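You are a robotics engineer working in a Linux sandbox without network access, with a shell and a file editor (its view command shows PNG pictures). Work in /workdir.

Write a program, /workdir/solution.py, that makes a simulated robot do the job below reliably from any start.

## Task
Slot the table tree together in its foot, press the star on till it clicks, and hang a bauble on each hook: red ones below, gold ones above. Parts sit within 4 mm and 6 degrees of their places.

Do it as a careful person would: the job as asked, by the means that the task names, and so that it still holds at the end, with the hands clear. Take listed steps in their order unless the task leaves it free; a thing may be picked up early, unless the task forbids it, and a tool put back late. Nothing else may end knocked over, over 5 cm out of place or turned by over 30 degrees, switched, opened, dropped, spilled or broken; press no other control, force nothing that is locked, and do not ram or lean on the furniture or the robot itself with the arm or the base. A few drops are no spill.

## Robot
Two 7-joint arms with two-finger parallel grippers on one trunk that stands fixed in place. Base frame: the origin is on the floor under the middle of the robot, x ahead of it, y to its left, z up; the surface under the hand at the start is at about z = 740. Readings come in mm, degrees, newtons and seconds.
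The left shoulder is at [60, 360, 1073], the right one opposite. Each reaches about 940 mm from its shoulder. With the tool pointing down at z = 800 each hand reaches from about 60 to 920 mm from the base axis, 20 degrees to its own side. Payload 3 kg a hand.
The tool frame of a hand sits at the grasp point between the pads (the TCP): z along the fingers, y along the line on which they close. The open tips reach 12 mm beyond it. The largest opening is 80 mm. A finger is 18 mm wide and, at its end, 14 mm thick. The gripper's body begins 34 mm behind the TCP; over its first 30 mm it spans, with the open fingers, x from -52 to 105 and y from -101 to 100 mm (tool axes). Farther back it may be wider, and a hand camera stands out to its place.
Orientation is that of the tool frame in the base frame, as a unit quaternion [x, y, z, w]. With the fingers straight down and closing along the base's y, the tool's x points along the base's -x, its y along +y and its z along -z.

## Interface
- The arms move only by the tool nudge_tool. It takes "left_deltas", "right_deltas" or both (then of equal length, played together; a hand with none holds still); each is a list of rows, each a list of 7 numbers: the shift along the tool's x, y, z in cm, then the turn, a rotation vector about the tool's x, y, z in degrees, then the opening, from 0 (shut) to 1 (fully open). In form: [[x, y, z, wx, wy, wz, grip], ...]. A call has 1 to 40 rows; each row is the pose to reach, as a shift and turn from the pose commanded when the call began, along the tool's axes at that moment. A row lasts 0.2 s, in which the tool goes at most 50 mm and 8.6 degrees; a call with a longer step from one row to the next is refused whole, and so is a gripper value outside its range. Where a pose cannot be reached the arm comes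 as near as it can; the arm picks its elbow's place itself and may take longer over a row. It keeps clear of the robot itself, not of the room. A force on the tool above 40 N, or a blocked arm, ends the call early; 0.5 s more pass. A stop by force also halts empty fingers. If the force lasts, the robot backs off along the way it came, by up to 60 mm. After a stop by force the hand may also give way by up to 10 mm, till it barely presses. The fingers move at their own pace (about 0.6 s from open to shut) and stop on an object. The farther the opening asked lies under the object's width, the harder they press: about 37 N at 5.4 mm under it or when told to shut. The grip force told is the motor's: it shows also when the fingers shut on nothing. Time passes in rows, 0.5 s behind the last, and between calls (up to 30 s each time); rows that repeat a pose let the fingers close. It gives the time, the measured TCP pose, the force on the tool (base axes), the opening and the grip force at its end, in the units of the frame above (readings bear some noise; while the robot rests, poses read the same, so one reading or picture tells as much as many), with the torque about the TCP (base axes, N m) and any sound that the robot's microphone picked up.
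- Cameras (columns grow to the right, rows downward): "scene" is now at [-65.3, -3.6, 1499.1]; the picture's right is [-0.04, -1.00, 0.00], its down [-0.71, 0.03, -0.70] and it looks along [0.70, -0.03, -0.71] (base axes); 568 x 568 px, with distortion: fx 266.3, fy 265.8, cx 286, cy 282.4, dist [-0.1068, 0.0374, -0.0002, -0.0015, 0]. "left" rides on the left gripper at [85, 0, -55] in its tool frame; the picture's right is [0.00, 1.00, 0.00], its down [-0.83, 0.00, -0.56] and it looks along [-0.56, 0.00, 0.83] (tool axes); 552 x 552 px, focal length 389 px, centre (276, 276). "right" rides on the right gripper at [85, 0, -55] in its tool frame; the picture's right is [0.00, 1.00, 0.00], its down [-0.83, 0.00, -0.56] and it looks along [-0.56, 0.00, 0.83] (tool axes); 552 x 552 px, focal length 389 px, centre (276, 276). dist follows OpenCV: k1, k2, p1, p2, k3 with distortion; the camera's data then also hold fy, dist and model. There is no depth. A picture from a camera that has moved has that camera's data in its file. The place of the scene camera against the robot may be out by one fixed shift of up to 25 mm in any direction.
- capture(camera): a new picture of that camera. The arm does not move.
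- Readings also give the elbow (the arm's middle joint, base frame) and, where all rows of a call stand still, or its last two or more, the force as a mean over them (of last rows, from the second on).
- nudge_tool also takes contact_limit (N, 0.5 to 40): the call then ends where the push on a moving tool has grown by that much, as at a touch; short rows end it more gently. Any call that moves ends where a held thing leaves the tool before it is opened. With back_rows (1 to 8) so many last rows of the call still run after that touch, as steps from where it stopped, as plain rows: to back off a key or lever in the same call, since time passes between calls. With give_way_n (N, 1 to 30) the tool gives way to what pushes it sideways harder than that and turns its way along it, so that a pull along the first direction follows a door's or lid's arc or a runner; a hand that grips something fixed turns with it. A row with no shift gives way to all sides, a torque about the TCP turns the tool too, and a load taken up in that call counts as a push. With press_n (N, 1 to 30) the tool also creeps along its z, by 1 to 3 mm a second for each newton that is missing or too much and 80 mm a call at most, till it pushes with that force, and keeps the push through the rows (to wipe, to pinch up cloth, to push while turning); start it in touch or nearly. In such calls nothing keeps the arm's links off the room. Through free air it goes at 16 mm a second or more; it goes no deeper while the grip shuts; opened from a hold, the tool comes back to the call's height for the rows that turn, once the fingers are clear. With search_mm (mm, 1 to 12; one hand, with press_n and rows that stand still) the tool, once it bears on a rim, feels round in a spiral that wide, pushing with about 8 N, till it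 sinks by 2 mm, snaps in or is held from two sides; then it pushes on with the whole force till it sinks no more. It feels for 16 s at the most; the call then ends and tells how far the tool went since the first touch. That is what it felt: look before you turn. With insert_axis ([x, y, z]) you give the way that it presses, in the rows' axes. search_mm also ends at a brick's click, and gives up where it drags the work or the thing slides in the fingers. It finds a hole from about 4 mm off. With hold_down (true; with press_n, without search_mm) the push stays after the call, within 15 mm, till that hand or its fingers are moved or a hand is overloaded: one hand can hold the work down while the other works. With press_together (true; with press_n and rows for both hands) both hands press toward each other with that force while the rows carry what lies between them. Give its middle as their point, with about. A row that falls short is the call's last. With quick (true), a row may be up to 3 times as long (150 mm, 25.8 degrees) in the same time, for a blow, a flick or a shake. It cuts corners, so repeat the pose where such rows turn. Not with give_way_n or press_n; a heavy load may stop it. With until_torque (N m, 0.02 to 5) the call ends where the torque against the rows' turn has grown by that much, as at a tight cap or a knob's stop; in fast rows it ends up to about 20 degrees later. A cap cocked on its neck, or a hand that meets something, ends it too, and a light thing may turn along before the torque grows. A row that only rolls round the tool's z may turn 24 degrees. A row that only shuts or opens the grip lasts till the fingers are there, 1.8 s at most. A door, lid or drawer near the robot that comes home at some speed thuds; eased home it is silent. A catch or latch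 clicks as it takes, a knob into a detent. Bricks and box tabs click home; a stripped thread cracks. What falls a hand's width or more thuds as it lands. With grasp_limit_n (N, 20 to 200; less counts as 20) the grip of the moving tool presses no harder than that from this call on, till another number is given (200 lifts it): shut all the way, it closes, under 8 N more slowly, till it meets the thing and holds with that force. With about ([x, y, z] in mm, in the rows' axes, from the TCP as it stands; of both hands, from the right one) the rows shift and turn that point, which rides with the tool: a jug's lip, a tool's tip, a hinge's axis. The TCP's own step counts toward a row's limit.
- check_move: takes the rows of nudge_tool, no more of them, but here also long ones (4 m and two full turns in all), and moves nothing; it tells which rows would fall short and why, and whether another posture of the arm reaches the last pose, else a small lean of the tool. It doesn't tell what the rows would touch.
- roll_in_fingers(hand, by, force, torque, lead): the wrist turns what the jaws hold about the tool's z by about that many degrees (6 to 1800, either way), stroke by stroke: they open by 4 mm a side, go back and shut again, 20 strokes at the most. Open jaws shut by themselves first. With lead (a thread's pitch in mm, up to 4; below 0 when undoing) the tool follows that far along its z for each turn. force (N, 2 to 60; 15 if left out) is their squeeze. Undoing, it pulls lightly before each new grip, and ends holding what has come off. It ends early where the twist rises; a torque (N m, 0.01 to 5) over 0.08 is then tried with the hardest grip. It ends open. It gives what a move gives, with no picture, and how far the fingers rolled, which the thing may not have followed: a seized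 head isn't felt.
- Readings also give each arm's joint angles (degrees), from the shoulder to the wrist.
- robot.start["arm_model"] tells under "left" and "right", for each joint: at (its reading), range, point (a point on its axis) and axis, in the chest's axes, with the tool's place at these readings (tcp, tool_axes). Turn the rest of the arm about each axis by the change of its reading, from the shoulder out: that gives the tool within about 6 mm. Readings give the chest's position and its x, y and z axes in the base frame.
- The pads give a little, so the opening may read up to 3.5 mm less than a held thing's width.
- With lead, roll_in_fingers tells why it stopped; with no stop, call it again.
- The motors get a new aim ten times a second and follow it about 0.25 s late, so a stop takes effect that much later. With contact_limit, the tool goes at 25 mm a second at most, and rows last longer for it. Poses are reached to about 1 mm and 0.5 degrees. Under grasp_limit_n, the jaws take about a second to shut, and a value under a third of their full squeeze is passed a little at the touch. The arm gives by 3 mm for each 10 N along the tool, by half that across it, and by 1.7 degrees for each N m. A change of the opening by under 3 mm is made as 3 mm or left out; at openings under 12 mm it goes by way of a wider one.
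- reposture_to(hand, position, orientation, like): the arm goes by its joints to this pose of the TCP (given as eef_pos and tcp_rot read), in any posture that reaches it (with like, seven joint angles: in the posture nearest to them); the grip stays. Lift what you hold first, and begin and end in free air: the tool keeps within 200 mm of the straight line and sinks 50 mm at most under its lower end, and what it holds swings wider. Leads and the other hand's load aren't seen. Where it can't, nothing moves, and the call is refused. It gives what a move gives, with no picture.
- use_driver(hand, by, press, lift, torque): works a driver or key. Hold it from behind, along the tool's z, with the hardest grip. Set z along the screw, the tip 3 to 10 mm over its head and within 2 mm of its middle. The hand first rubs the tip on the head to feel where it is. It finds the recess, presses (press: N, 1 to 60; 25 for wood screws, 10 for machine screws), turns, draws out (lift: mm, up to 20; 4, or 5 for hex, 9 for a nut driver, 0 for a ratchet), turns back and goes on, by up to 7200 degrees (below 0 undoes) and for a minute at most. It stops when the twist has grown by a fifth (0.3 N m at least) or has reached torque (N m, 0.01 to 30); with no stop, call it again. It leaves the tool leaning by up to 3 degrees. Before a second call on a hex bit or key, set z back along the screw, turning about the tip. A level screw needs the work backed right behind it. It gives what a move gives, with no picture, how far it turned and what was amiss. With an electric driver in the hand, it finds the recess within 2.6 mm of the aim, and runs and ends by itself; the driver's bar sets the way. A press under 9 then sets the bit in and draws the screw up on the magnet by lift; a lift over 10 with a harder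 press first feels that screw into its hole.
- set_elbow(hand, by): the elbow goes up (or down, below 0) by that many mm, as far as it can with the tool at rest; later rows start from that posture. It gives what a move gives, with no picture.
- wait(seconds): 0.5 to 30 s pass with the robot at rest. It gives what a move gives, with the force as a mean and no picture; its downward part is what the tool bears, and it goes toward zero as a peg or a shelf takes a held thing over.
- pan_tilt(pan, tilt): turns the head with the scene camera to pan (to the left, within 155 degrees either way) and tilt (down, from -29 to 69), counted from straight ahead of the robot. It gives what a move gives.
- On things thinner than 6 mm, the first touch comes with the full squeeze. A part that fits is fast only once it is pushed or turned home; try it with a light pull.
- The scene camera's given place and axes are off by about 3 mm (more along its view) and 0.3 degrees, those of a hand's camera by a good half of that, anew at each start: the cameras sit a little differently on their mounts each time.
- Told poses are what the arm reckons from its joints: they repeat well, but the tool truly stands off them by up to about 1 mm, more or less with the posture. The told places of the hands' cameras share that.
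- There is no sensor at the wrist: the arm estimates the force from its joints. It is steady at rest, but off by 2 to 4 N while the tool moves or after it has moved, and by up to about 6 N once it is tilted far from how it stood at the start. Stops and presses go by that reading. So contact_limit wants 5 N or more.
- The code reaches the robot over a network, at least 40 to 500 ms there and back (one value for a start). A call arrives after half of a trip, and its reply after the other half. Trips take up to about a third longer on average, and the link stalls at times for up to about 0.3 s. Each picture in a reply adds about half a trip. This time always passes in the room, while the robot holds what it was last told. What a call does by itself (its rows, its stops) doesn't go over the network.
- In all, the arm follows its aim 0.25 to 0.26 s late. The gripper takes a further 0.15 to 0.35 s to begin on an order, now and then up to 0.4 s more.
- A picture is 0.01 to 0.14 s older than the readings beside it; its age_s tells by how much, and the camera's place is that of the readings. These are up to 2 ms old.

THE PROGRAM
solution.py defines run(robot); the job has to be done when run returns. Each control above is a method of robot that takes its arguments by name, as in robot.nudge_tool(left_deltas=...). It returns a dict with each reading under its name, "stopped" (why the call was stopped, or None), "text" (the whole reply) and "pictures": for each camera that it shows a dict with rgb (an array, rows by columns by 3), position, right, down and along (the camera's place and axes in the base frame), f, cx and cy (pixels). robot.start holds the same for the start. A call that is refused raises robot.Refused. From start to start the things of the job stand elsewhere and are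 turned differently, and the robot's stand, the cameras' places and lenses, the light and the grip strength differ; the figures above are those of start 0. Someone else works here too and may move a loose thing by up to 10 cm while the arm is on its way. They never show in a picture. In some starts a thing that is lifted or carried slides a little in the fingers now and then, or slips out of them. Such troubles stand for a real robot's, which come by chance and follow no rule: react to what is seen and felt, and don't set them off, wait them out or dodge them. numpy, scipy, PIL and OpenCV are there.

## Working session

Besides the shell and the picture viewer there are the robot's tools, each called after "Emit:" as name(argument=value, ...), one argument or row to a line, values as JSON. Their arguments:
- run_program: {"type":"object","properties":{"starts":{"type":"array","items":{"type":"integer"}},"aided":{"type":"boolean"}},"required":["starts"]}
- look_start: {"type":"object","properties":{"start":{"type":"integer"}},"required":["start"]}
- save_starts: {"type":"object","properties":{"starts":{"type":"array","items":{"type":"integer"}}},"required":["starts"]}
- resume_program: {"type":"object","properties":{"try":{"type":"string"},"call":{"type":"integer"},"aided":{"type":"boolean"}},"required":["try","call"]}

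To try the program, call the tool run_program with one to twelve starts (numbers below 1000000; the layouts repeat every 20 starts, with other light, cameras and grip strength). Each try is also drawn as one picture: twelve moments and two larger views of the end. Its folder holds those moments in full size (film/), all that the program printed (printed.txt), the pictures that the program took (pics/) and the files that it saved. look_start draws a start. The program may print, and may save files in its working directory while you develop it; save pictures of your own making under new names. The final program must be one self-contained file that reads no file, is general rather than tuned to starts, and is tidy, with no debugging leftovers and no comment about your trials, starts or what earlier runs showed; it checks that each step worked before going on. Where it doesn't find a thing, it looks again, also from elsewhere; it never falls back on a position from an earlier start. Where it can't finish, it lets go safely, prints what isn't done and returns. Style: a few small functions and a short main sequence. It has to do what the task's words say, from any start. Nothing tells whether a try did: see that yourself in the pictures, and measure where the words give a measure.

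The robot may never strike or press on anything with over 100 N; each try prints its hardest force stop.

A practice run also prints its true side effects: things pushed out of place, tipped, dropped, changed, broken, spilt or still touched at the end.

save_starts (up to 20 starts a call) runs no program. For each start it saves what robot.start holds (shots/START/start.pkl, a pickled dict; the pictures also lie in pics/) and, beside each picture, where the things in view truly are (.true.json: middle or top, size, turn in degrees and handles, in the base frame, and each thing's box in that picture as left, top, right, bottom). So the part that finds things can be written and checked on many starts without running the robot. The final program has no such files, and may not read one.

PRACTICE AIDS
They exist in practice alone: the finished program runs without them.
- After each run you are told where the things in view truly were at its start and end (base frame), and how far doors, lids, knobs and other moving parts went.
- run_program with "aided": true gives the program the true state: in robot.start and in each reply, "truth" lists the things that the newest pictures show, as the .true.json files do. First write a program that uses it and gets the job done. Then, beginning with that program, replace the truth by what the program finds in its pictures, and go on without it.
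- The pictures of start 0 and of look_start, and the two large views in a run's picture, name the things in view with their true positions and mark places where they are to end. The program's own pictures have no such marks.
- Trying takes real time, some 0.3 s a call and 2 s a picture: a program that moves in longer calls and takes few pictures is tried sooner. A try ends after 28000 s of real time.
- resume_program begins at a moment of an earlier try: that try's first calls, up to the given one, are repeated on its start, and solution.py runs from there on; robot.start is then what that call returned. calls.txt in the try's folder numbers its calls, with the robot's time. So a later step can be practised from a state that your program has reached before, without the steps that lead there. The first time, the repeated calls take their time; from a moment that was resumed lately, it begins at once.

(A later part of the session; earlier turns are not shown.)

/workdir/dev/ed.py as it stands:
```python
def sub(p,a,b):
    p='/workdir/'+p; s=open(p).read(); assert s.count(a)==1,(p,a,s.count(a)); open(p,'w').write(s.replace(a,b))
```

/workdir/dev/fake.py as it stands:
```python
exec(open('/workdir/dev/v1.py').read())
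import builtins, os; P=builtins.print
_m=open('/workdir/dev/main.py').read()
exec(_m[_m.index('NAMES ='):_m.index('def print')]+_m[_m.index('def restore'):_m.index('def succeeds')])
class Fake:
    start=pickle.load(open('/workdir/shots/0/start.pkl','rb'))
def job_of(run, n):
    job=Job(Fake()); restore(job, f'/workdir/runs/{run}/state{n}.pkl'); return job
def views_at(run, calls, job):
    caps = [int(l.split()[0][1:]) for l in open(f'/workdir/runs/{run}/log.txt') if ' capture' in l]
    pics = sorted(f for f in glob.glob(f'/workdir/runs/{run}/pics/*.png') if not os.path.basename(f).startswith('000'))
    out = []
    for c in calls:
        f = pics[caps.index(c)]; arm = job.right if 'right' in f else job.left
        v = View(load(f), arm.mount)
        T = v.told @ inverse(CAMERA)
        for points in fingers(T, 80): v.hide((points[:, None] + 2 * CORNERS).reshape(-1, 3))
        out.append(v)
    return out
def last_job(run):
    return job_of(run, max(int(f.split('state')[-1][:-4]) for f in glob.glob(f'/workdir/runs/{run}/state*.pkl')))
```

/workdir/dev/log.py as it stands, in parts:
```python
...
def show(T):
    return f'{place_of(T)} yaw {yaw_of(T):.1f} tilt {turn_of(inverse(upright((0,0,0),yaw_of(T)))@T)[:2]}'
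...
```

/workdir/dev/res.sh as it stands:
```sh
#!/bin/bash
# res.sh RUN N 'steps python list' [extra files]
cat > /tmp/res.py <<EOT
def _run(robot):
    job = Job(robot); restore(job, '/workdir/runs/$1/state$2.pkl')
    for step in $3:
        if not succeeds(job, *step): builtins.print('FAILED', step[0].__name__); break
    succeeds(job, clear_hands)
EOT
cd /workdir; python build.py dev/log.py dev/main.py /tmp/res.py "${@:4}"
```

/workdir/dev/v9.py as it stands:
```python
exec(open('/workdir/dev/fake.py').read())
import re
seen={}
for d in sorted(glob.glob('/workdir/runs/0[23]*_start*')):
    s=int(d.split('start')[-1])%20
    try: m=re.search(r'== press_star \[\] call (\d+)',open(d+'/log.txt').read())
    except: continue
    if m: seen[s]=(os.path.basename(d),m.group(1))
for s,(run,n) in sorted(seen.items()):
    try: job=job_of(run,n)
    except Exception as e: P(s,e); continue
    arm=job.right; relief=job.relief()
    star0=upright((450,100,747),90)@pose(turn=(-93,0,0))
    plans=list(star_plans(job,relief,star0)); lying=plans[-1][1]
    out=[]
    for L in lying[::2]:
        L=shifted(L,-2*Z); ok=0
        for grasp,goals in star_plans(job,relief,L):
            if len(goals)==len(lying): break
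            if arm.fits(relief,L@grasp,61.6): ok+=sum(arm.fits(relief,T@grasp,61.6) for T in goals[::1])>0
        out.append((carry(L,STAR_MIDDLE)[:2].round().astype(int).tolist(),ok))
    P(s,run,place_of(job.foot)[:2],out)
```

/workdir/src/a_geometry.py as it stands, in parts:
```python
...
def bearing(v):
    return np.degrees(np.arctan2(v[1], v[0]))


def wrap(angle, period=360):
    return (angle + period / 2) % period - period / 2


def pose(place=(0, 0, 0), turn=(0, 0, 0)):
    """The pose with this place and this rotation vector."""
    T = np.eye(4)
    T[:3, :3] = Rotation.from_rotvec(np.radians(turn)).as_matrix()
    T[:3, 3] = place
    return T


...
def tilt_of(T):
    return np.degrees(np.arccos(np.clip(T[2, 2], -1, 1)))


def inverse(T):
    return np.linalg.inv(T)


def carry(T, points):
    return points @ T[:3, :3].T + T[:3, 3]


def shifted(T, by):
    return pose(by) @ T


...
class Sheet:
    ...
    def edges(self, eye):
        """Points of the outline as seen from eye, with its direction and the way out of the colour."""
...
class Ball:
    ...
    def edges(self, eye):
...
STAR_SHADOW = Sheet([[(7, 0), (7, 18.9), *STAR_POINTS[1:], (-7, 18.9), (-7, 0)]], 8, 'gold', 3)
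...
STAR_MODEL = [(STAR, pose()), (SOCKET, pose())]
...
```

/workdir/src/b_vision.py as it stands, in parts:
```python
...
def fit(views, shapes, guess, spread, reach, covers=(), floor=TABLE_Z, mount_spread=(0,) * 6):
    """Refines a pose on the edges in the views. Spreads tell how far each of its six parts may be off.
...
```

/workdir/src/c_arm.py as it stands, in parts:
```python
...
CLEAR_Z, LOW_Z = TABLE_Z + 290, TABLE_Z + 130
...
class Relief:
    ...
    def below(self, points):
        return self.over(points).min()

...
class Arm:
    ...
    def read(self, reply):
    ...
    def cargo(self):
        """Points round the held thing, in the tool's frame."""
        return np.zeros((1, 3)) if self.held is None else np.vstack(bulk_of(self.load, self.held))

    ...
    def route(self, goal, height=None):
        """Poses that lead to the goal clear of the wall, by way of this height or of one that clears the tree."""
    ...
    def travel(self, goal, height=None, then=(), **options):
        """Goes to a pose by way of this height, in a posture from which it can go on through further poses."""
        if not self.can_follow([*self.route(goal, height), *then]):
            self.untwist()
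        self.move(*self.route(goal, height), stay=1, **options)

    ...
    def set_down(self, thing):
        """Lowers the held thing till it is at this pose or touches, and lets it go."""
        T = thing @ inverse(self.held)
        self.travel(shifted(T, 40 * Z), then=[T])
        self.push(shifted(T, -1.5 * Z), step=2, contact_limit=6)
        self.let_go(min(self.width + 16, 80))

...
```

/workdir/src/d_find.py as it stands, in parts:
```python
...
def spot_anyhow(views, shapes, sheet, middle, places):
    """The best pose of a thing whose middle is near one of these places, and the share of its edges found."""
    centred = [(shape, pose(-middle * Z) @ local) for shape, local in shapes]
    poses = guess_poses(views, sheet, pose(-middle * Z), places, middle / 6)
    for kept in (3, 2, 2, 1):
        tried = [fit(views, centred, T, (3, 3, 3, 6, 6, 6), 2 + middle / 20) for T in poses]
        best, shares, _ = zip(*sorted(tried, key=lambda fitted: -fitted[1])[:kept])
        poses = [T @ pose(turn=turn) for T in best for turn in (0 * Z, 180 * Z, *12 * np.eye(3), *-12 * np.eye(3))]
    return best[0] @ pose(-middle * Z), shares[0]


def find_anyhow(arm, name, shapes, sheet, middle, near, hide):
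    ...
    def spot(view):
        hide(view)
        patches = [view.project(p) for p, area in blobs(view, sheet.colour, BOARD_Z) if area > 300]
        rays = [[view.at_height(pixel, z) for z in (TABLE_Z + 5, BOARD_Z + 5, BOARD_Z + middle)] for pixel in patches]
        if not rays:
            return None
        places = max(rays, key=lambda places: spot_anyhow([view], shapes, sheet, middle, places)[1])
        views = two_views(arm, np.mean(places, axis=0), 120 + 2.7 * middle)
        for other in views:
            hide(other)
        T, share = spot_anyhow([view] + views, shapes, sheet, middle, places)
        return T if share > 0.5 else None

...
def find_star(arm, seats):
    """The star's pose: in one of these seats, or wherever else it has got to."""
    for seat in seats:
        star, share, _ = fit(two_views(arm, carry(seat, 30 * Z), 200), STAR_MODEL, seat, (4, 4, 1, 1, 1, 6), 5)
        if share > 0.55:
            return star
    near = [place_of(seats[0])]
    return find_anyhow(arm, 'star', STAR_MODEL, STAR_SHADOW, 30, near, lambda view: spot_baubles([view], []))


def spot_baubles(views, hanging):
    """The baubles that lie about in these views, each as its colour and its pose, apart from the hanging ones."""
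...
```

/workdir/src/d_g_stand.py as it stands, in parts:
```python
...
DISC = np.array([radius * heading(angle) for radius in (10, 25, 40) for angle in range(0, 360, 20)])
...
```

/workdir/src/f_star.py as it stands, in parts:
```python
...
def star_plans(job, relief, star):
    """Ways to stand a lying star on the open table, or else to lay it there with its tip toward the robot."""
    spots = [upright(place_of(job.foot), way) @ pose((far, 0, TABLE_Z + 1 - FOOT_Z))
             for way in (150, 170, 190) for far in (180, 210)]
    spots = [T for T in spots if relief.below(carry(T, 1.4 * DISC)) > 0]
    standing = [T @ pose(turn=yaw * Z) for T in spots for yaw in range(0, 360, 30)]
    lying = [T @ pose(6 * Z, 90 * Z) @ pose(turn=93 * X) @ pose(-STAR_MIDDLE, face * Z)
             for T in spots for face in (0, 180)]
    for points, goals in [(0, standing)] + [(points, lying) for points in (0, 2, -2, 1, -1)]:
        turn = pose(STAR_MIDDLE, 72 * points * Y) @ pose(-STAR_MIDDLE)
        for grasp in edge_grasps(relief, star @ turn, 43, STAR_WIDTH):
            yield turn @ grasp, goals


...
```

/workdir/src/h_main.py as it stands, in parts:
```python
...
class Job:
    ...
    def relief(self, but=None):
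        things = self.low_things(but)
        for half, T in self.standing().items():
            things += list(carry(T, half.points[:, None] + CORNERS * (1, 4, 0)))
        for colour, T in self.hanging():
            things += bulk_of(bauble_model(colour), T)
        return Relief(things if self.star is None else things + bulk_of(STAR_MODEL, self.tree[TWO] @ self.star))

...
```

```bash
cd /workdir && ls runs | tr '\n' ' '; grep -h "== press_star" runs/*/log.txt | head -3; sed -n 1,3p dev/fake.py
```

```text
002_start1 003_start18 004_start18 005_start18 006_start18 007_start2 008_start2 009_start2 010_start2 011_start2 012_start2 013_start11 013_start2 013_start7 014_start8 015_start0 016_start17 017_start0 018_start0 019_start0 020_start0 021_start0 022_start0 023_start0 024_start0 025_start0 026_start20 026_start22 027_start22 028_start20 028_start23 029_start20 029_start23 030_start24 030_start25 031_start0 031_start2 031_start3 031_start9 032_start26 032_start27 032_start28 032_start29 032_start30 032_start43 033_start30 034_start30 034_start31 034_start32 034_start33 034_start34 034_start35 034_start36 034_start37 034_start38 034_start39 035_start38 036_start38 037_start38 038_start30 038_start33 038_start38 039_start20 039_start21 039_start22 039_start23 039_start24 039_start25 040_start20 040_start22 040_start23 040_start24 040_start26 040_start27 041_start20 041_start21 041_start22 041_start24 041_start25 041_start26 041_start28 041_start29 042_start20 042_start21 042_start23 042_start24 042_start27 042_start31 043_start27 044_start31 045_start31 046_start31 == press_star () call 105 t 175.6
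== press_star () call 104 t 188.3
== press_star () call 104 t 158.1
exec(open('/workdir/dev/v1.py').read())
import builtins, os; P=builtins.print
_m=open('/workdir/dev/main.py').read()
```

```bash
cd /workdir && sed -i "s#0\[23\]\*_start#0[34]*_start#; s#== press_star \\\\\[\\\\\] call#== press_star .. call#" dev/v9.py && sed -i "s#if m: seen#if m and m.group(1)!='0': seen#" dev/v9.py && grep -n "press_star" dev/v9.py && python dev/v9.py
```

```text
6:    try: m=re.search(r'== press_star .. call (\d+)',open(d+'/log.txt').read())
0 042_start20 [729.5 -47.4] [([574, 43], np.int64(4)), ([548, 58], np.int64(4)), ([552, -16], np.int64(0)), ([523, -11], np.int64(0))]
1 042_start21 [703.   10.9] [([547, 101], np.int64(4)), ([521, 116], np.int64(4)), ([526, 42], np.int64(0)), ([496, 47], np.int64(4))]
2 041_start22 [706.8  -0.1] [([551, 90], np.int64(4)), ([525, 105], np.int64(4))]
3 042_start23 [749.7   5.6] [([594, 96], np.int64(4)), ([568, 111], np.int64(4)), ([572, 37], np.int64(4)), ([543, 42], np.int64(4))]
4 042_start24 [722.7   8.9] [([567, 99], np.int64(4)), ([541, 114], np.int64(4)), ([545, 40], np.int64(4)), ([516, 45], np.int64(4)), ([516, -28], np.int64(0))]
5 041_start25 [696.9  21.9] [([541, 112], np.int64(4)), ([515, 127], np.int64(4))]
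6 041_start26 [708.2 -24.2] [([552, 66], np.int64(4)), ([526, 81], np.int64(4))]
7 042_start27 [678.    3.4] [([522, 93], np.int64(5)), ([496, 108], np.int64(5)), ([501, 35], np.int64(5)), ([471, 40], np.int64(5))]
8 032_start28 [713.2 -28.8] [([557, 61], np.int64(4)), ([531, 76], np.int64(4)), ([536, 2], np.int64(4)), ([506, 8], np.int64(4)), ([536, -60], np.int64(4)), ([506, -65], np.int64(4))]
9 032_start29 [732.5  23.3] [([577, 113], np.int64(4)), ([551, 128], np.int64(4)), ([555, 55], np.int64(4)), ([526, 60], np.int64(4)), ([555, -8], np.int64(4)), ([526, -13], np.int64(4))]
10 038_start30 [727.5 -24.3] [([572, 66], np.int64(4)), ([546, 81], np.int64(4)), ([550, 7], np.int64(0))]
11 042_start31 [726.7  -3.9] [([571, 86], np.int64(4)), ([545, 101], np.int64(4)), ([549, 27], np.int64(4)), ([520, 33], np.int64(4))]
12 034_start32 [702.6 -42.6] [([547, 47], np.int64(4)), ([521, 62], np.int64(4)), ([525, -11], np.int64(4)), ([496, -6], np.int64(4)), ([525, -74], np.int64(4)), ([496, -79], np.int64(4))]
13 038_start33 [677.8  -4.1] [([522, 86], np.int64(4)), ([496, 101], np.int64(4))]
14 034_start34 [722.1 -12.6] [([566, 77], np.int64(4)), ([540, 92], np.int64(4)), ([545, 19], np.int64(4)), ([515, 24], np.int64(4)), ([545, -44], np.int64(4)), ([515, -49], np.int64(4))]
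15 034_start35 [741.8   5.2] [([586, 95], np.int64(4)), ([560, 110], np.int64(4)), ([564, 36], np.int64(4)), ([535, 42], np.int64(4)), ([564, -26], np.int64(4)), ([535, -31], np.int64(4))]
16 034_start36 [673.    6.4] [([517, 96], np.int64(4)), ([491, 111], np.int64(4)), ([496, 38], np.int64(4)), ([466, 43], np.int64(4)), ([496, -25], np.int64(4)), ([466, -30], np.int64(4))]
17 034_start37 [719.3 -27.3] [([563, 63], np.int64(4)), ([537, 78], np.int64(4)), ([542, 4], np.int64(4)), ([512, 9], np.int64(4)), ([542, -59], np.int64(4)), ([512, -64], np.int64(4))]
18 038_start38 [677.   27.7] [([521, 118], np.int64(4)), ([495, 133], np.int64(4)), ([500, 59], np.int64(4)), ([470, 64], np.int64(4)), ([470, -9], np.int64(4))]
19 034_start39 [729.4   2.5] [([573, 93], np.int64(4)), ([547, 108], np.int64(4)), ([552, 34], np.int64(4)), ([523, 39], np.int64(4)), ([552, -29], np.int64(4)), ([523, -34], np.int64(4))]
```

```bash
cd /workdir && python - <<'EOF'
exec(open('/workdir/dev/ed.py').read())
sub('src/f_star.py','''for way in (150, 170, 190) for far in (180, 210)]
    spots = [T for T in spots if relief.below(carry(T, 1.4 * DISC)) > 0]''','''for way in (140, 155, 170) for far in (180, 210)]
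    spots = [T for T in spots if relief.below(carry(T, 1.7 * DISC)) > 0]''')
EOF
python dev/v9.py | sed 's/np.int64//g'; dev/res.sh 042_start31 304 '[(press_star,)]'
```

```text
0 042_start20 [729.5 -47.4] [([592, 68], (4)), ([569, 88], (4)), ([566, 29], (4)), ([539, 41], (4)), ([552, -16], (0))]
1 042_start21 [703.   10.9] [([565, 127], (4)), ([542, 146], (4)), ([540, 87], (4)), ([513, 100], (4)), ([526, 42], (0)), ([496, 47], (4))]
2 041_start22 [706.8  -0.1] [([569, 116], (4)), ([546, 135], (4)), ([544, 76], (4)), ([517, 89], (4))]
3 042_start23 [749.7   5.6] [([612, 121], (4)), ([589, 141], (4)), ([587, 82], (4)), ([559, 94], (4)), ([572, 37], (4)), ([543, 42], (4))]
4 042_start24 [722.7   8.9] [([585, 125], (4)), ([562, 144], (4)), ([560, 85], (4)), ([532, 98], (4)), ([545, 40], (4)), ([516, 45], (4))]
5 041_start25 [696.9  21.9] [([559, 138], (4)), ([536, 157], (4)), ([534, 98], (4)), ([507, 111], (4))]
6 041_start26 [708.2 -24.2] [([570, 92], (4)), ([547, 111], (4)), ([518, 65], (4))]
7 042_start27 [678.    3.4] [([540, 119], (5)), ([517, 138], (5)), ([515, 79], (5)), ([488, 92], (5)), ([501, 35], (5)), ([471, 40], (5))]
8 032_start28 [713.2 -28.8] [([575, 87], (4)), ([552, 106], (4)), ([550, 47], (4)), ([523, 60], (4)), ([536, 2], (4)), ([506, 8], (4))]
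9 032_start29 [732.5  23.3] [([595, 139], (4)), ([572, 158], (4)), ([569, 99], (4)), ([542, 112], (4)), ([555, 55], (4)), ([526, 60], (4))]
10 038_start30 [727.5 -24.3] [([590, 91], (4)), ([567, 111], (4)), ([564, 52], (3)), ([537, 64], (0))]
11 042_start31 [726.7  -3.9] [([589, 112], (4)), ([566, 131], (4)), ([564, 72], (4)), ([536, 85], (4)), ([520, 33], (4))]
12 034_start32 [702.6 -42.6] [([565, 73], (4)), ([542, 92], (4)), ([539, 34], (4)), ([512, 46], (4)), ([525, -11], (4)), ([496, -6], (4))]
13 038_start33 [677.8  -4.1] [([540, 112], (4)), ([517, 131], (4)), ([515, 72], (4)), ([487, 85], (4))]
14 034_start34 [722.1 -12.6] [([584, 103], (4)), ([561, 122], (4)), ([559, 63], (4)), ([532, 76], (4)), ([545, 19], (4)), ([515, 24], (4))]
15 034_start35 [741.8   5.2] [([604, 121], (4)), ([581, 140], (4)), ([579, 81], (4)), ([551, 94], (4)), ([564, 36], (4)), ([535, 42], (4))]
16 034_start36 [673.    6.4] [([535, 122], (4)), ([512, 141], (4)), ([510, 82], (4)), ([483, 95], (4)), ([496, 38], (4)), ([466, 43], (4))]
17 034_start37 [719.3 -27.3] [([581, 88], (4)), ([558, 108], (4)), ([556, 49], (4)), ([529, 61], (4)), ([542, 4], (4)), ([512, 9], (4))]
18 038_start38 [677.   27.7] [([539, 143], (4)), ([516, 163], (4)), ([514, 104], (4)), ([487, 116], (4)), ([500, 59], (4)), ([470, 64], (4))]
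19 034_start39 [729.4   2.5] [([591, 118], (4)), ([568, 137], (4)), ([566, 79], (4)), ([539, 91], (4)), ([552, 34], (4)), ([523, 39], (4))]
```

```bash
cd /workdir && python - <<'EOF'
exec(open('/workdir/dev/ed.py').read())
sub('src/f_star.py','''for way in (140, 155, 170) for far in (180, 210)]''','''for way in (135, 150) for far in (180, 210)]''')
sub('src/f_star.py','1.7 * DISC','1.4 * DISC')
EOF
python dev/v9.py | sed 's/np.int64//g' | grep -c "(0)"; dev/res.sh 042_start31 304 '[(press_star,)]+[(hang_bauble,*h) for h in HOOKS]+[(check_baubles,)]'
```

```text
0
```

Emit:
resume_program(
  try="042_start31",
  call=304,
  aided=true,
)

```text
start 31: the program ran to its end; ended at 791 s after 265 calls; force stops 0; side effects: tree star on the floor; picture: runs/047_start31/film.png
truly, at the start (base frame, mm): tree foot middle [728.0, -4.0, 750.0], turned -158.0 degrees; four-hook tree half middle [944.0, 93.0, 844.0], turned -105.0 degrees; two-hook tree half middle [872.0, 134.0, 850.0], turned -105.0 degrees; hanging bauble middle [528.0, -88.0, 776.0], turned -134.0 degrees; hanging bauble middle [530.0, -173.0, 776.0], turned -134.0 degrees; hanging bauble middle [487.0, -131.0, 776.0], turned -134.0 degrees; hanging bauble middle [572.0, -129.0, 776.0], turned -134.0 degrees; hanging bauble middle [446.0, -175.0, 776.0], turned -134.0 degrees; hanging bauble middle [489.0, -216.0, 776.0], turned -134.0 degrees; tree star middle [574.0, -214.0, 785.0], turned 136.0 degrees; bauble board middle [530.0, -173.0, 751.0], turned -134.0 degrees
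truly, at the end (base frame, mm): tree foot middle [728.0, -4.0, 750.0], turned -158.0 degrees; four-hook tree half middle [727.0, -5.0, 846.0], turned -158.0 degrees; two-hook tree half middle [724.0, 5.0, 852.0], turned 112.0 degrees; hanging bauble middle [529.0, -88.0, 776.0], turned -134.0 degrees; hanging bauble middle [531.0, -173.0, 776.0], turned -134.0 degrees; hanging bauble middle [487.0, -132.0, 776.0], turned -134.0 degrees; hanging bauble middle [674.0, -46.0, 752.0], turned 11.0 degrees; hanging bauble middle [446.0, -175.0, 776.0], turned -134.0 degrees; hanging bauble middle [489.0, -217.0, 776.0], turned -134.0 degrees; bauble board middle [531.0, -173.0, 751.0], turned -134.0 degrees
press_star: stopped in row 12 (right hand): the held thing left the tool; the commanded pose is now the measur
press_star: the star is nowhere to be seen
press_star: the star is nowhere to be seen
press_star: the star is nowhere to be seen
FAILED press_star
```

```bash
cd /workdir && grep -v "capture\|spot_baub" runs/047_start31/log.txt | cut -c1-220 | head -90
```

```text
== press_star [] call 0 t 404.3
  #2 t=406.8 r 9  p=[611.5, -136.0, 1019.5] F=[-2.2, -0.8, 0.1] w=80.2 q=[12, 5, 9, 126, 21, 35, -53] 
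  #5 t=409.6 r 11  p=[547.4, 1.6, 1018.2] F=[-1.0, -2.2, -0.7] w=80.2 q=[27, 7, 11, 123, -25, 37, 59] 
  fit_halves 0.83 four [727.2  -4.8 745. ] yaw -158.0 tilt [ 0. -0.] two [727.5  -4.8 745. ] yaw 112.1 tilt [-0.1  0. ]
  #8 t=412.9 r 12  p=[540.8, -207.0, 894.3] F=[-1.2, 0.2, 0.2] w=80.2 q=[16, 8, 2, 139, -4, 30, 33] 
  #11 t=416.9 r 17  p=[548.9, -237.7, 894.2] F=[-2.2, -0.5, -0.3] w=80.2 q=[17, 8, -3, 139, 4, 30, -34] 
  fit1 find_star gold n=2 share=0.00 [ 574.1 -213.7  756. ] yaw -133.0 tilt [0. 0.]
  #14 t=420.5 r 14  p=[692.9, -4.8, 1085.9] F=[0.2, -1.0, 0.2] w=80.2 q=[31, 31, -2, 73, -1, 73, 30] 
  #17 t=423.4 r 11  p=[699.5, -25.3, 1086.3] F=[-1.3, 0.9, 1.0] w=80.2 q=[22, 30, 7, 75, -2, 72, -28] 
  fit2 find_star gold n=2 share=0.01 [726.  -1. 948.] yaw -11.9 tilt [-0. -0.]
  #20 t=426.7 r 13  p=[462.9, -244.6, 988.8] F=[-1.1, -0.9, -0.1] w=80.2 q=[14, -16, 2, 149, 1, 46, 0] 
  spot_anyhow 0.76 [ 555.7 -199.1  757.2] yaw -6.3 tilt [-76.1  -2.1]
  #23 t=432.3 r 11  p=[520.5, -168.1, 872.4] F=[-0.6, -0.2, 1.0] w=80.2 q=[14, 11, 9, 140, -7, 27, 36] 
  #26 t=436.5 r 17  p=[532.0, -197.9, 873.4] F=[-2.0, -0.5, 1.1] w=80.2 q=[15, 10, 4, 140, 2, 26, -32] 
  spot_anyhow 0.56 [ 554.7 -198.8  760.6] yaw 170.9 tilt [90.4 13.5]
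  #29 t=445.8 r 15  p=[421.9, -161.7, 959.5] F=[-1.3, 0.0, 0.0] w=80.2 q=[14, -15, 15, 154, 3, 37, 33] 
  #32 t=449.1 r 13  p=[460.5, -254.7, 959.0] F=[-0.9, 0.0, 0.3] w=80.2 q=[20, -14, -6, 154, 1, 37, -36] 
  #36 GRIP right w=0.0 t=457.6 p=[539.8, -215.5, 818.4]
  #36 t=457.6 r 27  p=[539.8, -215.5, 818.4] F=[-0.6, -0.7, 0.5] w=0.0 q=[30, 20, -12, 137, 9, 24, -140] 
  #37 t=460.3 r 11 {'contact_limit': 8} p=[540.1, -214.4, 770.1] F=[-0.8, -0.8, 2.1] w=0.0 q=[27, 27, -8, 135, 12, 19, -142] 
  #38 t=466.3 r 27 {'contact_limit': 8} p=[566.3, -168.3, 770.0] F=[-2.1, 0.2, -0.3] w=0.0 q=[31, 31, -9, 127, 12, 23, -138] 
  #39 t=467.6 r 4  p=[566.4, -169.1, 820.0] F=[-0.2, -0.1, -0.3] w=0.0 q=[32, 24, -11, 129, 9, 28, -136] 
  #41 t=476.2 r 40  p=[524.0, -164.2, 867.0] F=[-1.2, -0.4, 0.8] w=79.4 q=[33, 12, -10, 139, 1, 26, 30] 
  #42 t=477.0 r 1  p=[525.3, -165.8, 869.0] F=[-1.4, -1.1, 0.4] w=79.4 q=[33, 12, -10, 139, 0, 26, 31] 
  #45 t=482.7 r 25  p=[537.3, -195.1, 867.4] F=[-1.2, -1.2, 1.1] w=79.4 q=[32, 12, -12, 139, 11, 26, -38] 
  fit3 find_star gold n=2 share=0.08 [ 556.3 -199.3  759.5] yaw -9.4 tilt [-90.6 -11.9]
  #48 t=486.4 r 15  p=[444.6, -234.7, 993.8] F=[-0.3, 0.9, 0.5] w=79.4 q=[30, -19, -12, 151, -5, 47, 4] 
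  spot_anyhow 0.43 [ 555.8 -149.7  768.1] yaw 59.8 tilt [-10.  -52.6]
  #51 t=491.7 r 10  p=[522.2, -146.0, 873.0] F=[-1.0, -0.7, 0.1] w=79.4 q=[29, 12, -4, 138, -2, 26, 32] 
  #54 t=495.8 r 17  p=[533.7, -176.8, 873.3] F=[-1.9, -1.4, -0.6] w=79.4 q=[31, 12, -10, 138, 8, 28, -36] 
  spot_anyhow 0.54 [ 581.8 -153.   762.6] yaw 52.3 tilt [-94.7  -0.3]
  #57 t=504.9 r 15  p=[423.2, -160.0, 959.1] F=[-1.0, -1.4, 0.8] w=79.4 q=[28, -14, 2, 153, -3, 38, 38] 
  #60 t=508.1 r 13  p=[460.5, -256.0, 958.6] F=[-0.6, -0.8, -0.6] w=79.4 q=[32, -15, -19, 154, -5, 37, -32] 
  #64 t=515.2 r 23  p=[565.1, -129.9, 830.8] F=[-1.5, -0.8, 0.6] w=61.6 q=[44, 26, -19, 124, 13, 34, -142] 
  fit4 take gold n=1 share=0.68 [ 581.6 -152.9  762.8] yaw 52.3 tilt [-94.7  -0.3]
  #66 t=516.4 r 3  p=[564.1, -132.2, 805.7] F=[-1.4, 0.0, 0.6] w=61.6 q=[41, 28, -15, 124, 11, 30, -161] 
  #67 t=518.8 r 9 {'contact_limit': 10} p=[563.8, -132.6, 770.6] F=[-0.7, 0.1, -0.1] w=61.6 q=[39, 33, -13, 123, 12, 27, -161] 
  #68 GRIP right w=44.5 t=520.5 p=[563.8, -132.5, 770.6]
  #68 t=520.5 r 4  p=[563.8, -132.5, 770.6] F=[-0.6, 0.0, -0.2] w=44.5 q=[39, 33, -13, 123, 12, 27, -161] 
  #69 t=522.0 r 5  p=[563.8, -132.9, 829.9] F=[-0.5, -1.1, -1.0] w=44.5 q=[42, 25, -17, 125, 10, 33, -159] 
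  #72 t=527.7 r 25  p=[587.2, 144.3, 798.6] F=[0.0, -0.4, 0.2] w=44.5 q=[51, 55, -10, 75, 11, 54, -133] 
  #73 t=532.6 r 22 {'contact_limit': 6} p=[587.5, 142.6, 756.1] F=[-0.1, -1.4, 1.8] w=44.5 q=[50, 59, -9, 74, 11, 51, -133] 
  #74 t=534.2 r 4  p=[587.5, 142.5, 756.1] F=[-0.2, -1.3, 2.0] w=60.4 q=[50, 59, -9, 74, 11, 51, -133] 
  #75 t=535.3 r 3  p=[589.2, 144.0, 800.7] F=[-0.4, -1.4, 0.5] w=60.4 q=[51, 55, -11, 75, 12, 54, -133] 
  #77 t=543.4 r 37  p=[547.8, 131.5, 855.1] F=[-0.7, 0.0, 0.1] w=79.4 q=[73, 44, -32, 95, 28, 46, 14] 
  #80 t=549.0 r 25  p=[570.1, 109.2, 855.0] F=[-1.3, -0.5, 1.1] w=79.4 q=[63, 42, -24, 95, 26, 46, -45] 
  fit5 find_star gold n=2 share=0.39 [601.5 120.5 746.7] yaw 46.1 tilt [-93.4   0.6]
  #83 t=553.0 r 16  p=[515.5, 44.6, 982.1] F=[-0.5, 0.4, -0.2] w=79.4 q=[76, 19, -37, 112, 14, 53, -9] 
  #86 t=555.6 r 8  p=[556.0, -67.0, 1078.9] F=[-1.9, -0.7, 0.0] w=79.4 q=[72, 5, -42, 113, 4, 62, -3] 
  spot_anyhow 0.49 [599.1 122.8 746.2] yaw -167.8 tilt [24.6 53.9]
  #89 t=560.3 r 12  p=[536.8, 116.5, 874.0] F=[-0.8, -0.3, 0.5] w=79.4 q=[74, 39, -32, 100, 26, 45, 14] 
  #92 t=564.4 r 17  p=[560.5, 92.1, 871.9] F=[-0.9, -1.2, 0.5] w=79.4 q=[64, 37, -24, 100, 24, 44, -44] 
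  spot_anyhow 0.40 [600.8 120.  746.3] yaw -133.4 tilt [91.7  0.8]
  #95 t=570.4 r 11  p=[658.5, 105.2, 1079.3] F=[0.0, -0.3, 0.5] w=79.4 q=[54, 47, -31, 52, 22, 86, -8] 
  spot_anyhow 0.63 [600.5 115.8 760.3] yaw -135.8 tilt [90.6  3.4]
  #98 t=574.5 r 10  p=[547.0, 125.8, 873.0] F=[-1.0, -0.8, 0.7] w=79.4 q=[73, 42, -32, 96, 26, 47, 15] 
  #101 t=578.6 r 17  p=[568.6, 101.5, 872.5] F=[-1.5, -1.4, 0.3] w=79.4 q=[63, 39, -24, 97, 23, 46, -44] 
  spot_anyhow 0.51 [602.3 120.4 742.5] yaw -132.5 tilt [87.5 -7.8]
  #104 t=586.3 r 18  p=[422.1, -160.4, 958.8] F=[-0.6, -0.3, 0.9] w=79.4 q=[65, -17, -38, 153, -20, 40, 50] 
  #107 t=589.6 r 13  p=[460.5, -256.3, 958.6] F=[-1.0, -0.3, 0.0] w=79.4 q=[73, -27, -62, 152, -33, 43, -12] 
  #111 t=597.0 r 25  p=[583.4, 147.3, 816.3] F=[-2.1, 0.4, 0.4] w=61.6 q=[71, 58, -39, 79, 46, 57, -25] 
  fit6 take gold n=1 share=0.52 [602.4 120.6 742.6] yaw 47.5 tilt [-87.5   7.8]
  #113 t=598.4 r 3  p=[581.3, 151.7, 791.5] F=[-0.6, -1.3, 1.3] w=61.6 q=[68, 60, -34, 76, 42, 57, -42] 
  #114 t=600.5 r 8 {'contact_limit': 10} p=[581.2, 151.1, 756.8] F=[-0.6, -0.7, 1.0] w=61.6 q=[66, 64, -32, 74, 43, 55, -42] 
  #115 GRIP right w=44.5 t=602.3 p=[581.7, 151.5, 756.9]
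  #115 t=602.3 r 4  p=[581.7, 151.5, 756.9] F=[-0.9, -0.3, 0.7] w=44.5 q=[66, 64, -32, 74, 43, 55, -42] 
  #116 t=604.0 r 5  p=[581.0, 150.9, 817.0] F=[-0.5, 0.2, 0.1] w=44.5 q=[68, 58, -35, 77, 41, 59, -42] 
  #119 t=606.7 r 20  p=[568.8, 137.4, 1030.5] F=[-1.1, 0.5, 1.6] w=22.8 q=[75, 37, -43, 82, 31, 70, -41] heard: thud, thud, thud | stopped in row 12 (right hand): the held thing left the tool; the commanded pose is now t
press_star: stopped in row 12 (right hand): the held thing left the tool; the commanded pose is now the measured one
  #121 t=610.0 r 4  p=[569.0, 137.0, 1030.4] F=[-0.6, 0.2, 0.8] w=33.8 q=[75, 37, -43, 82, 31, 70, -41] 
  #122 t=611.1 r 3  p=[569.6, 134.8, 1059.8] F=[-1.9, 0.3, -0.2] w=33.8 q=[75, 35, -43, 80, 30, 73, -40] 
  #124 t=615.5 r 15  p=[371.4, -309.4, 1050.8] F=[-1.2, -0.8, 0.4] w=33.8 q=[47, -59, -36, 164, -39, 65, 40] 
  #126 t=618.2 r 11  p=[490.6, -20.7, 1080.9] F=[-2.3, -0.1, -0.8] w=33.8 q=[84, 0, -46, 117, 0, 63, 19] 
  #129 reposture right 623.4 [84.0, -0.2, -45.6, 117.4, -0.1, 62.8, 18.3] None
  #131 t=626.2 r 11  p=[368.5, -310.6, 1050.0] F=[-1.0, 0.0, -0.4] w=33.8 q=[47, -60, -36, 164, -39, 65, 40] 
  #133 t=629.8 r 11  p=[611.6, -136.6, 1020.0] F=[-1.3, -1.1, 0.4] w=80.2 q=[120, -33, -97, 125, -33, 38, -17] 
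  #136 t=632.7 r 11  p=[547.8, 1.4, 1018.7] F=[-0.4, -0.4, 0.1] w=80.2 q=[155, -18, -113, 120, -45, 45, 71] 
  fit_halves 0.83 four [726.9  -4.8 744.5] yaw -158.0 tilt [ 0.  -0.1] two [727.3  -4.5 744.6] yaw 112.1 tilt [-0.  0.]
  #139 t=635.9 r 12  p=[540.3, -206.7, 894.3] F=[-0.4, -0.9, 0.6] w=80.2 q=[127, -25, -111, 136, -43, 39, 60] 
  #142 t=640.0 r 17  p=[548.7, -237.8, 893.6] F=[-0.6, 0.0, -0.5] w=80.2 q=[114, -41, -102, 134, -56, 48, 7] 
  fit7 find_star gold n=2 share=0.00 [ 574.1 -213.7  756. ] yaw -133.0 tilt [0. 0.]
  #145 t=644.3 r 14  p=[694.3, -4.6, 1086.4] F=[-1.2, -0.4, 0.5] w=80.2 q=[66, 44, -57, 71, 35, 80, 13] 
  #148 t=647.2 r 11  p=[699.7, -26.1, 1086.0] F=[-0.8, 0.3, -0.4] w=80.2 q=[59, 38, -47, 73, 30, 77, -43] 
  fit8 find_star gold n=2 share=0.02 [726.5  -1.2 947.6] yaw -11.9 tilt [-0. -0.]
  #151 t=650.5 r 13  p=[463.6, -245.8, 987.9] F=[-1.7, -0.8, 0.6] w=80.2 q=[72, -28, -57, 148, -30, 51, 22] 
  #154 t=654.5 r 10  p=[557.2, -66.0, 1079.9] F=[-0.8, -1.0, 0.5] w=80.2 q=[93, 10, -66, 112, 10, 64, -7] 
  #157 t=657.3 r 9  p=[658.6, 104.5, 1078.1] F=[-1.0, -0.9, 0.3] w=80.2 q=[59, 50, -43, 52, 32, 87, -11] 
  #160 t=661.2 r 16  p=[345.3, -235.5, 1080.6] F=[-1.4, -0.8, 0.2] w=80.2 q=[69, -58, -38, 155, -33, 78, 30] 
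  #163 t=665.6 r 12  p=[468.0, 63.7, 1078.5] F=[-0.9, -1.3, 0.2] w=80.2 q=[103, 12, -61, 109, 12, 65, -9] 
  #166 t=669.1 r 12  p=[473.5, -262.7, 1080.6] F=[0.1, -1.0, 0.5] w=80.2 q=[74, -39, -53, 139, -33, 70, 27] 
```

View /workdir/runs/047_start31/film.png

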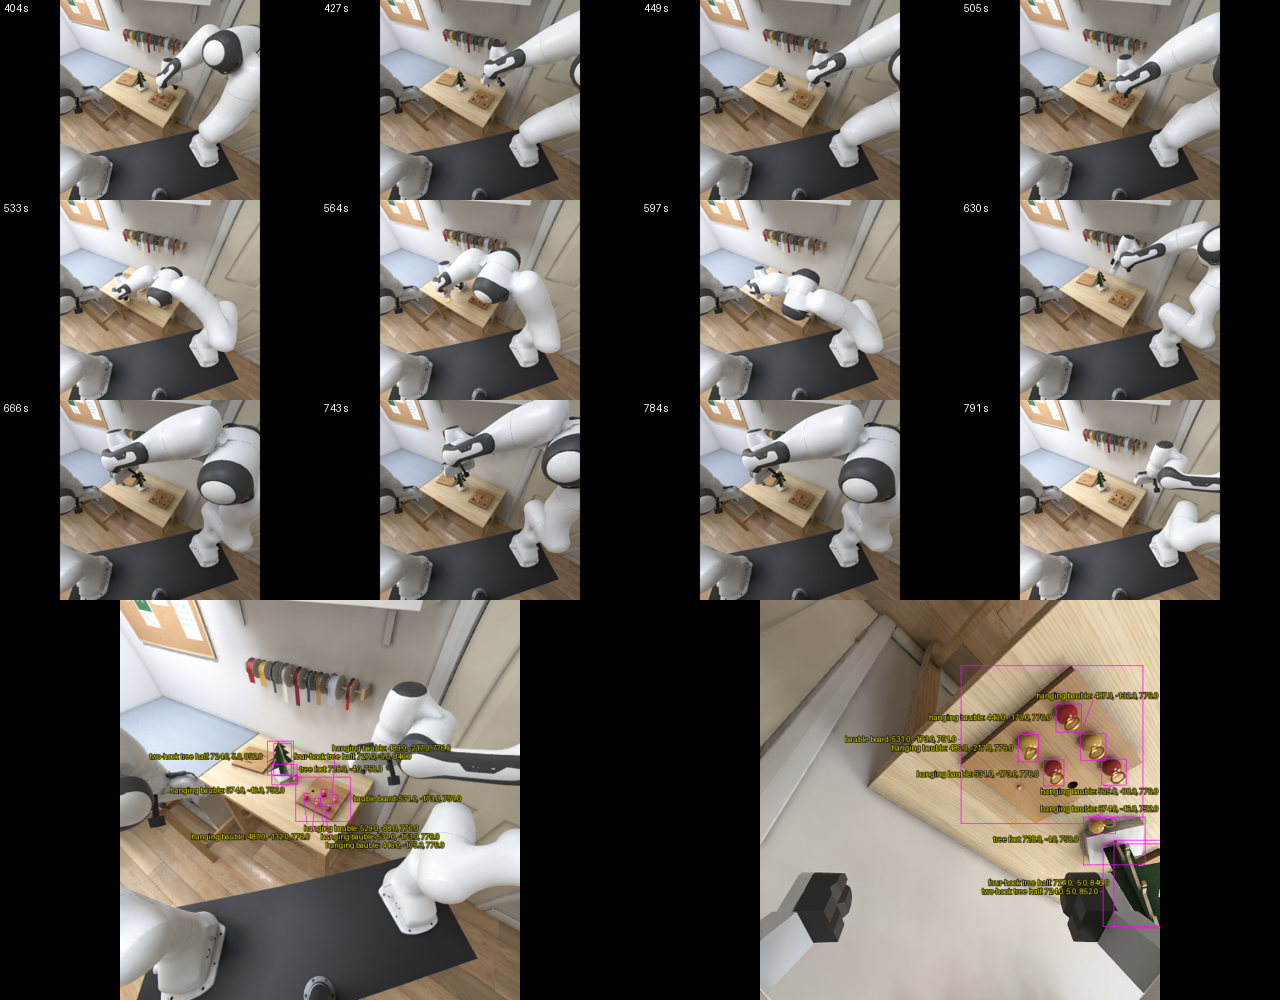

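```bash
cd /workdir && python -c "
import cv2,numpy as np
a=cv2.imread('runs/047_start31/fit5.jpg');b=cv2.imread('runs/047_start31/fit6.jpg')
cv2.imwrite('pics/tmp.png',cv2.resize(np.hstack([a,b]),None,fx=.8,fy=.8))"
```

```text
(no output)
```

View /workdir/pics/tmp.png

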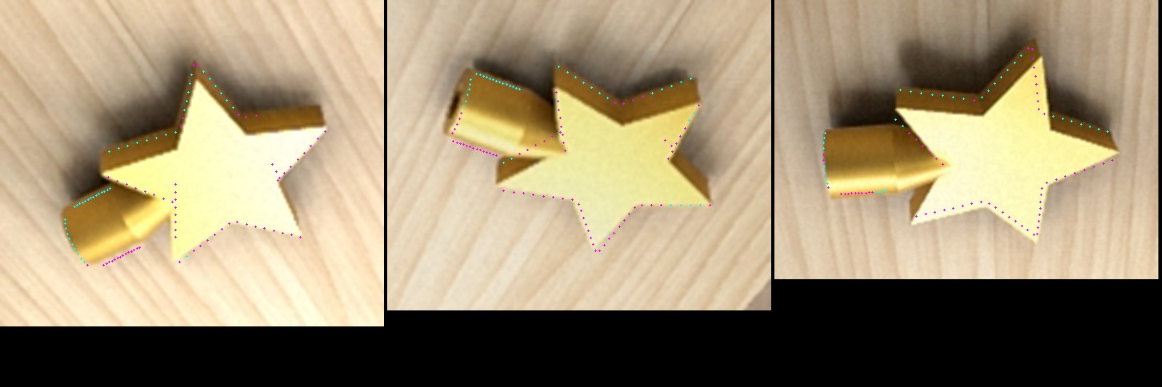

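```bash
cd /workdir && python - <<'EOF'
exec(open('/workdir/dev/ed.py').read())
sub('src/d_find.py','''        if share > 0.55:
            return star
    near''','''        if share > (0.55 if tilt_of(seat) < 45 else 0.3):
            return star
    near''')
sub('src/d_find.py','''    return best[0] @ pose(-middle * Z), shares[0]
''','''    flat = best[0] @ pose(turn=wrap(bearing(best[0][2]) - 90, 180) * Z)
    flat, share, _ = fit(views, centred, flat, (3, 3, 3, 6, 6, 0), 2 + middle / 20)
    return (flat if share > 0.8 * shares[0] and abs(flat[2, 1]) > 0.9 else best[0]) @ pose(-middle * Z), shares[0]
''')
sub('src/d_find.py','''    """The best pose of a thing whose middle is near one of these places, and the share of its edges found."""''',
'''    """The best pose of a thing with its middle near one of these places, flat if in doubt, and its share of edges."""''')
sub('src/c_arm.py','''        T = thing @ inverse(self.held)
        self.travel(shifted(T, 40 * Z), then=[T])
''','''        T, relief = thing @ inverse(self.held), self.relief()
        room = min(min(relief.room(way, self.width), relief.below(carry(way, self.cargo())))
                   for way in self.route(shifted(T, 40 * Z), LOW_Z))
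        self.travel(shifted(T, 40 * Z), LOW_Z if room > 8 else None, [T], step=25)
''')
sub('src/f_star.py','for way in (135, 150) for far in (180, 210)]','for way in (135, 150) for far in (170, 200)]')
EOF
python dev/v9.py | sed 's/np.int64//g' | grep "(0)\|\[\]"
cat > dev/v10.py <<'EOF'
exec(open('/workdir/dev/fake.py').read())
job=last_job('042_start31')
for calls in ((87,90,93),(96,99,102),(21,24,27),(49,52,55)):
    vs=views_at('047_start31',calls,job)
    for v in vs: spot_baubles([v],[])
    c={87:(578,142,750),96:(578,142,750),21:(556,-165,760),49:(555,-135,760)}[calls[0]]
    T,s=spot_anyhow(vs,STAR_MODEL,STAR_SHADOW,30,[np.array(c)]*3); P(show(T),s)
EOF
python dev/v10.py
```

```text
  spot_baubles g[665. -52. 765.]y-97t120
  spot_baubles g[668. -56. 766.]y-179t109
  spot_baubles 
  spot_anyhow 0.44 [600.  119.8 747.4] yaw -133.6 tilt [92.3 -0. ]
[600.  119.8 747.4] yaw -133.6 tilt [92.3 -0. ] 0.4369747899159664
  spot_baubles 
  spot_baubles 
  spot_baubles 
  spot_anyhow 0.49 [602.2 120.4 742.7] yaw 46.4 tilt [-88.6   0. ]
[602.2 120.4 742.7] yaw 46.4 tilt [-88.6   0. ] 0.49158249158249157
  spot_baubles 
  spot_baubles r[ 446. -174.  761.]y-134t0 r[528. -88. 764.]y45t0 r[ 532. -173.  763.]y174t63 g[ 487. -131.  764.]y48t1 g[ 490. -216.  762.]y-141t2 g[ 571. -130.  766.]y48t1
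  spot_baubles r[ 533. -174.  760.]y-0t30 r[530. -87. 762.]y-133t2 g[ 490. -219.  761.]y-162t91 g[ 487. -132.  764.]y40t0 g[ 573. -130.  763.]y47t1
  spot_anyhow 0.67 [ 556.7 -199.2  757.4] yaw -1.7 tilt [-79.7   0. ]
[ 556.7 -199.2  757.4] yaw -1.7 tilt [-79.7   0. ] 0.6738197424892703
  spot_baubles r[ 445. -175.  763.]y44t3 r[529. -86. 763.]y-11t84 r[ 532. -172.  762.]y-133t2 g[ 487. -131.  763.]y44t1 g[ 489. -217.  764.]y48t134
  spot_baubles r[ 446. -174.  761.]y45t2 r[528. -88. 765.]y-135t0 r[ 530. -173.  766.]y44t1 g[ 490. -216.  762.]y-131t122 g[ 487. -131.  765.]y50t0 g[660. -63. 768.]y1t110
  spot_baubles r[ 533. -175.  761.]y48t1 r[530. -88. 762.]y-134t1 g[ 487. -132.  765.]y-134t130 g[ 490. -219.  761.]y131t27
  spot_anyhow 0.51 [ 581.2 -152.8  763. ] yaw -126.6 tilt [93.5  0. ]
[ 581.2 -152.8  763. ] yaw -126.6 tilt [93.5  0. ] 0.5098039215686274
```

```bash
cd /workdir && python - <<'EOF'
exec(open('/workdir/dev/ed.py').read())
sub('src/d_find.py','return T if share > 0.5 else None','return T if share > 0.42 else None')
EOF
dev/res.sh 042_start31 304 '[(press_star,)]+[(hang_bauble,*h) for h in HOOKS]+[(check_baubles,)]'
```

```text
(no output)
```

Emit:
resume_program(
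  try="042_start31",
  call=304,
  aided=true,
)

```text
start 31: the program ran to its end; ended at 836 s after 354 calls; force stops 0; side effects: none; picture: runs/048_start31/film.png
truly, at the start (base frame, mm): tree foot middle [728.0, -4.0, 750.0], turned -158.0 degrees; four-hook tree half middle [944.0, 93.0, 844.0], turned -105.0 degrees; two-hook tree half middle [872.0, 134.0, 850.0], turned -105.0 degrees; hanging bauble middle [528.0, -88.0, 776.0], turned -134.0 degrees; hanging bauble middle [530.0, -173.0, 776.0], turned -134.0 degrees; hanging bauble middle [487.0, -131.0, 776.0], turned -134.0 degrees; hanging bauble middle [572.0, -129.0, 776.0], turned -134.0 degrees; hanging bauble middle [446.0, -175.0, 776.0], turned -134.0 degrees; hanging bauble middle [489.0, -216.0, 776.0], turned -134.0 degrees; tree star middle [574.0, -214.0, 785.0], turned 136.0 degrees; bauble board middle [530.0, -173.0, 751.0], turned -134.0 degrees
truly, at the end (base frame, mm): tree foot middle [728.0, -4.0, 750.0], turned -158.0 degrees; four-hook tree half middle [727.0, -5.0, 846.0], turned -158.0 degrees; two-hook tree half middle [724.0, 5.0, 852.0], turned 112.0 degrees; hanging bauble middle [531.0, -92.0, 776.0], turned -134.0 degrees; hanging bauble middle [489.0, -189.0, 765.0], turned -6.0 degrees; hanging bauble middle [490.0, -135.0, 776.0], turned -134.0 degrees; hanging bauble middle [575.0, -133.0, 776.0], turned -134.0 degrees; hanging bauble middle [448.0, -179.0, 776.0], turned -134.0 degrees; hanging bauble middle [492.0, -220.0, 776.0], turned -134.0 degrees; tree star middle [588.0, 92.0, 746.0], turned -138.0 degrees; bauble board middle [533.0, -177.0, 751.0], turned -134.0 degrees
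press_star: stopped in row 4 (right hand): the held thing left the tool; the commanded pose is now the measure
press_star: the right hand fell short by 149 mm, 52 degrees
press_star: the right hand fell short by 150 mm, 52 degrees
press_star: stopped in row 11 (right hand): the held thing left the tool; the commanded pose is now the measur
FAILED press_star
```

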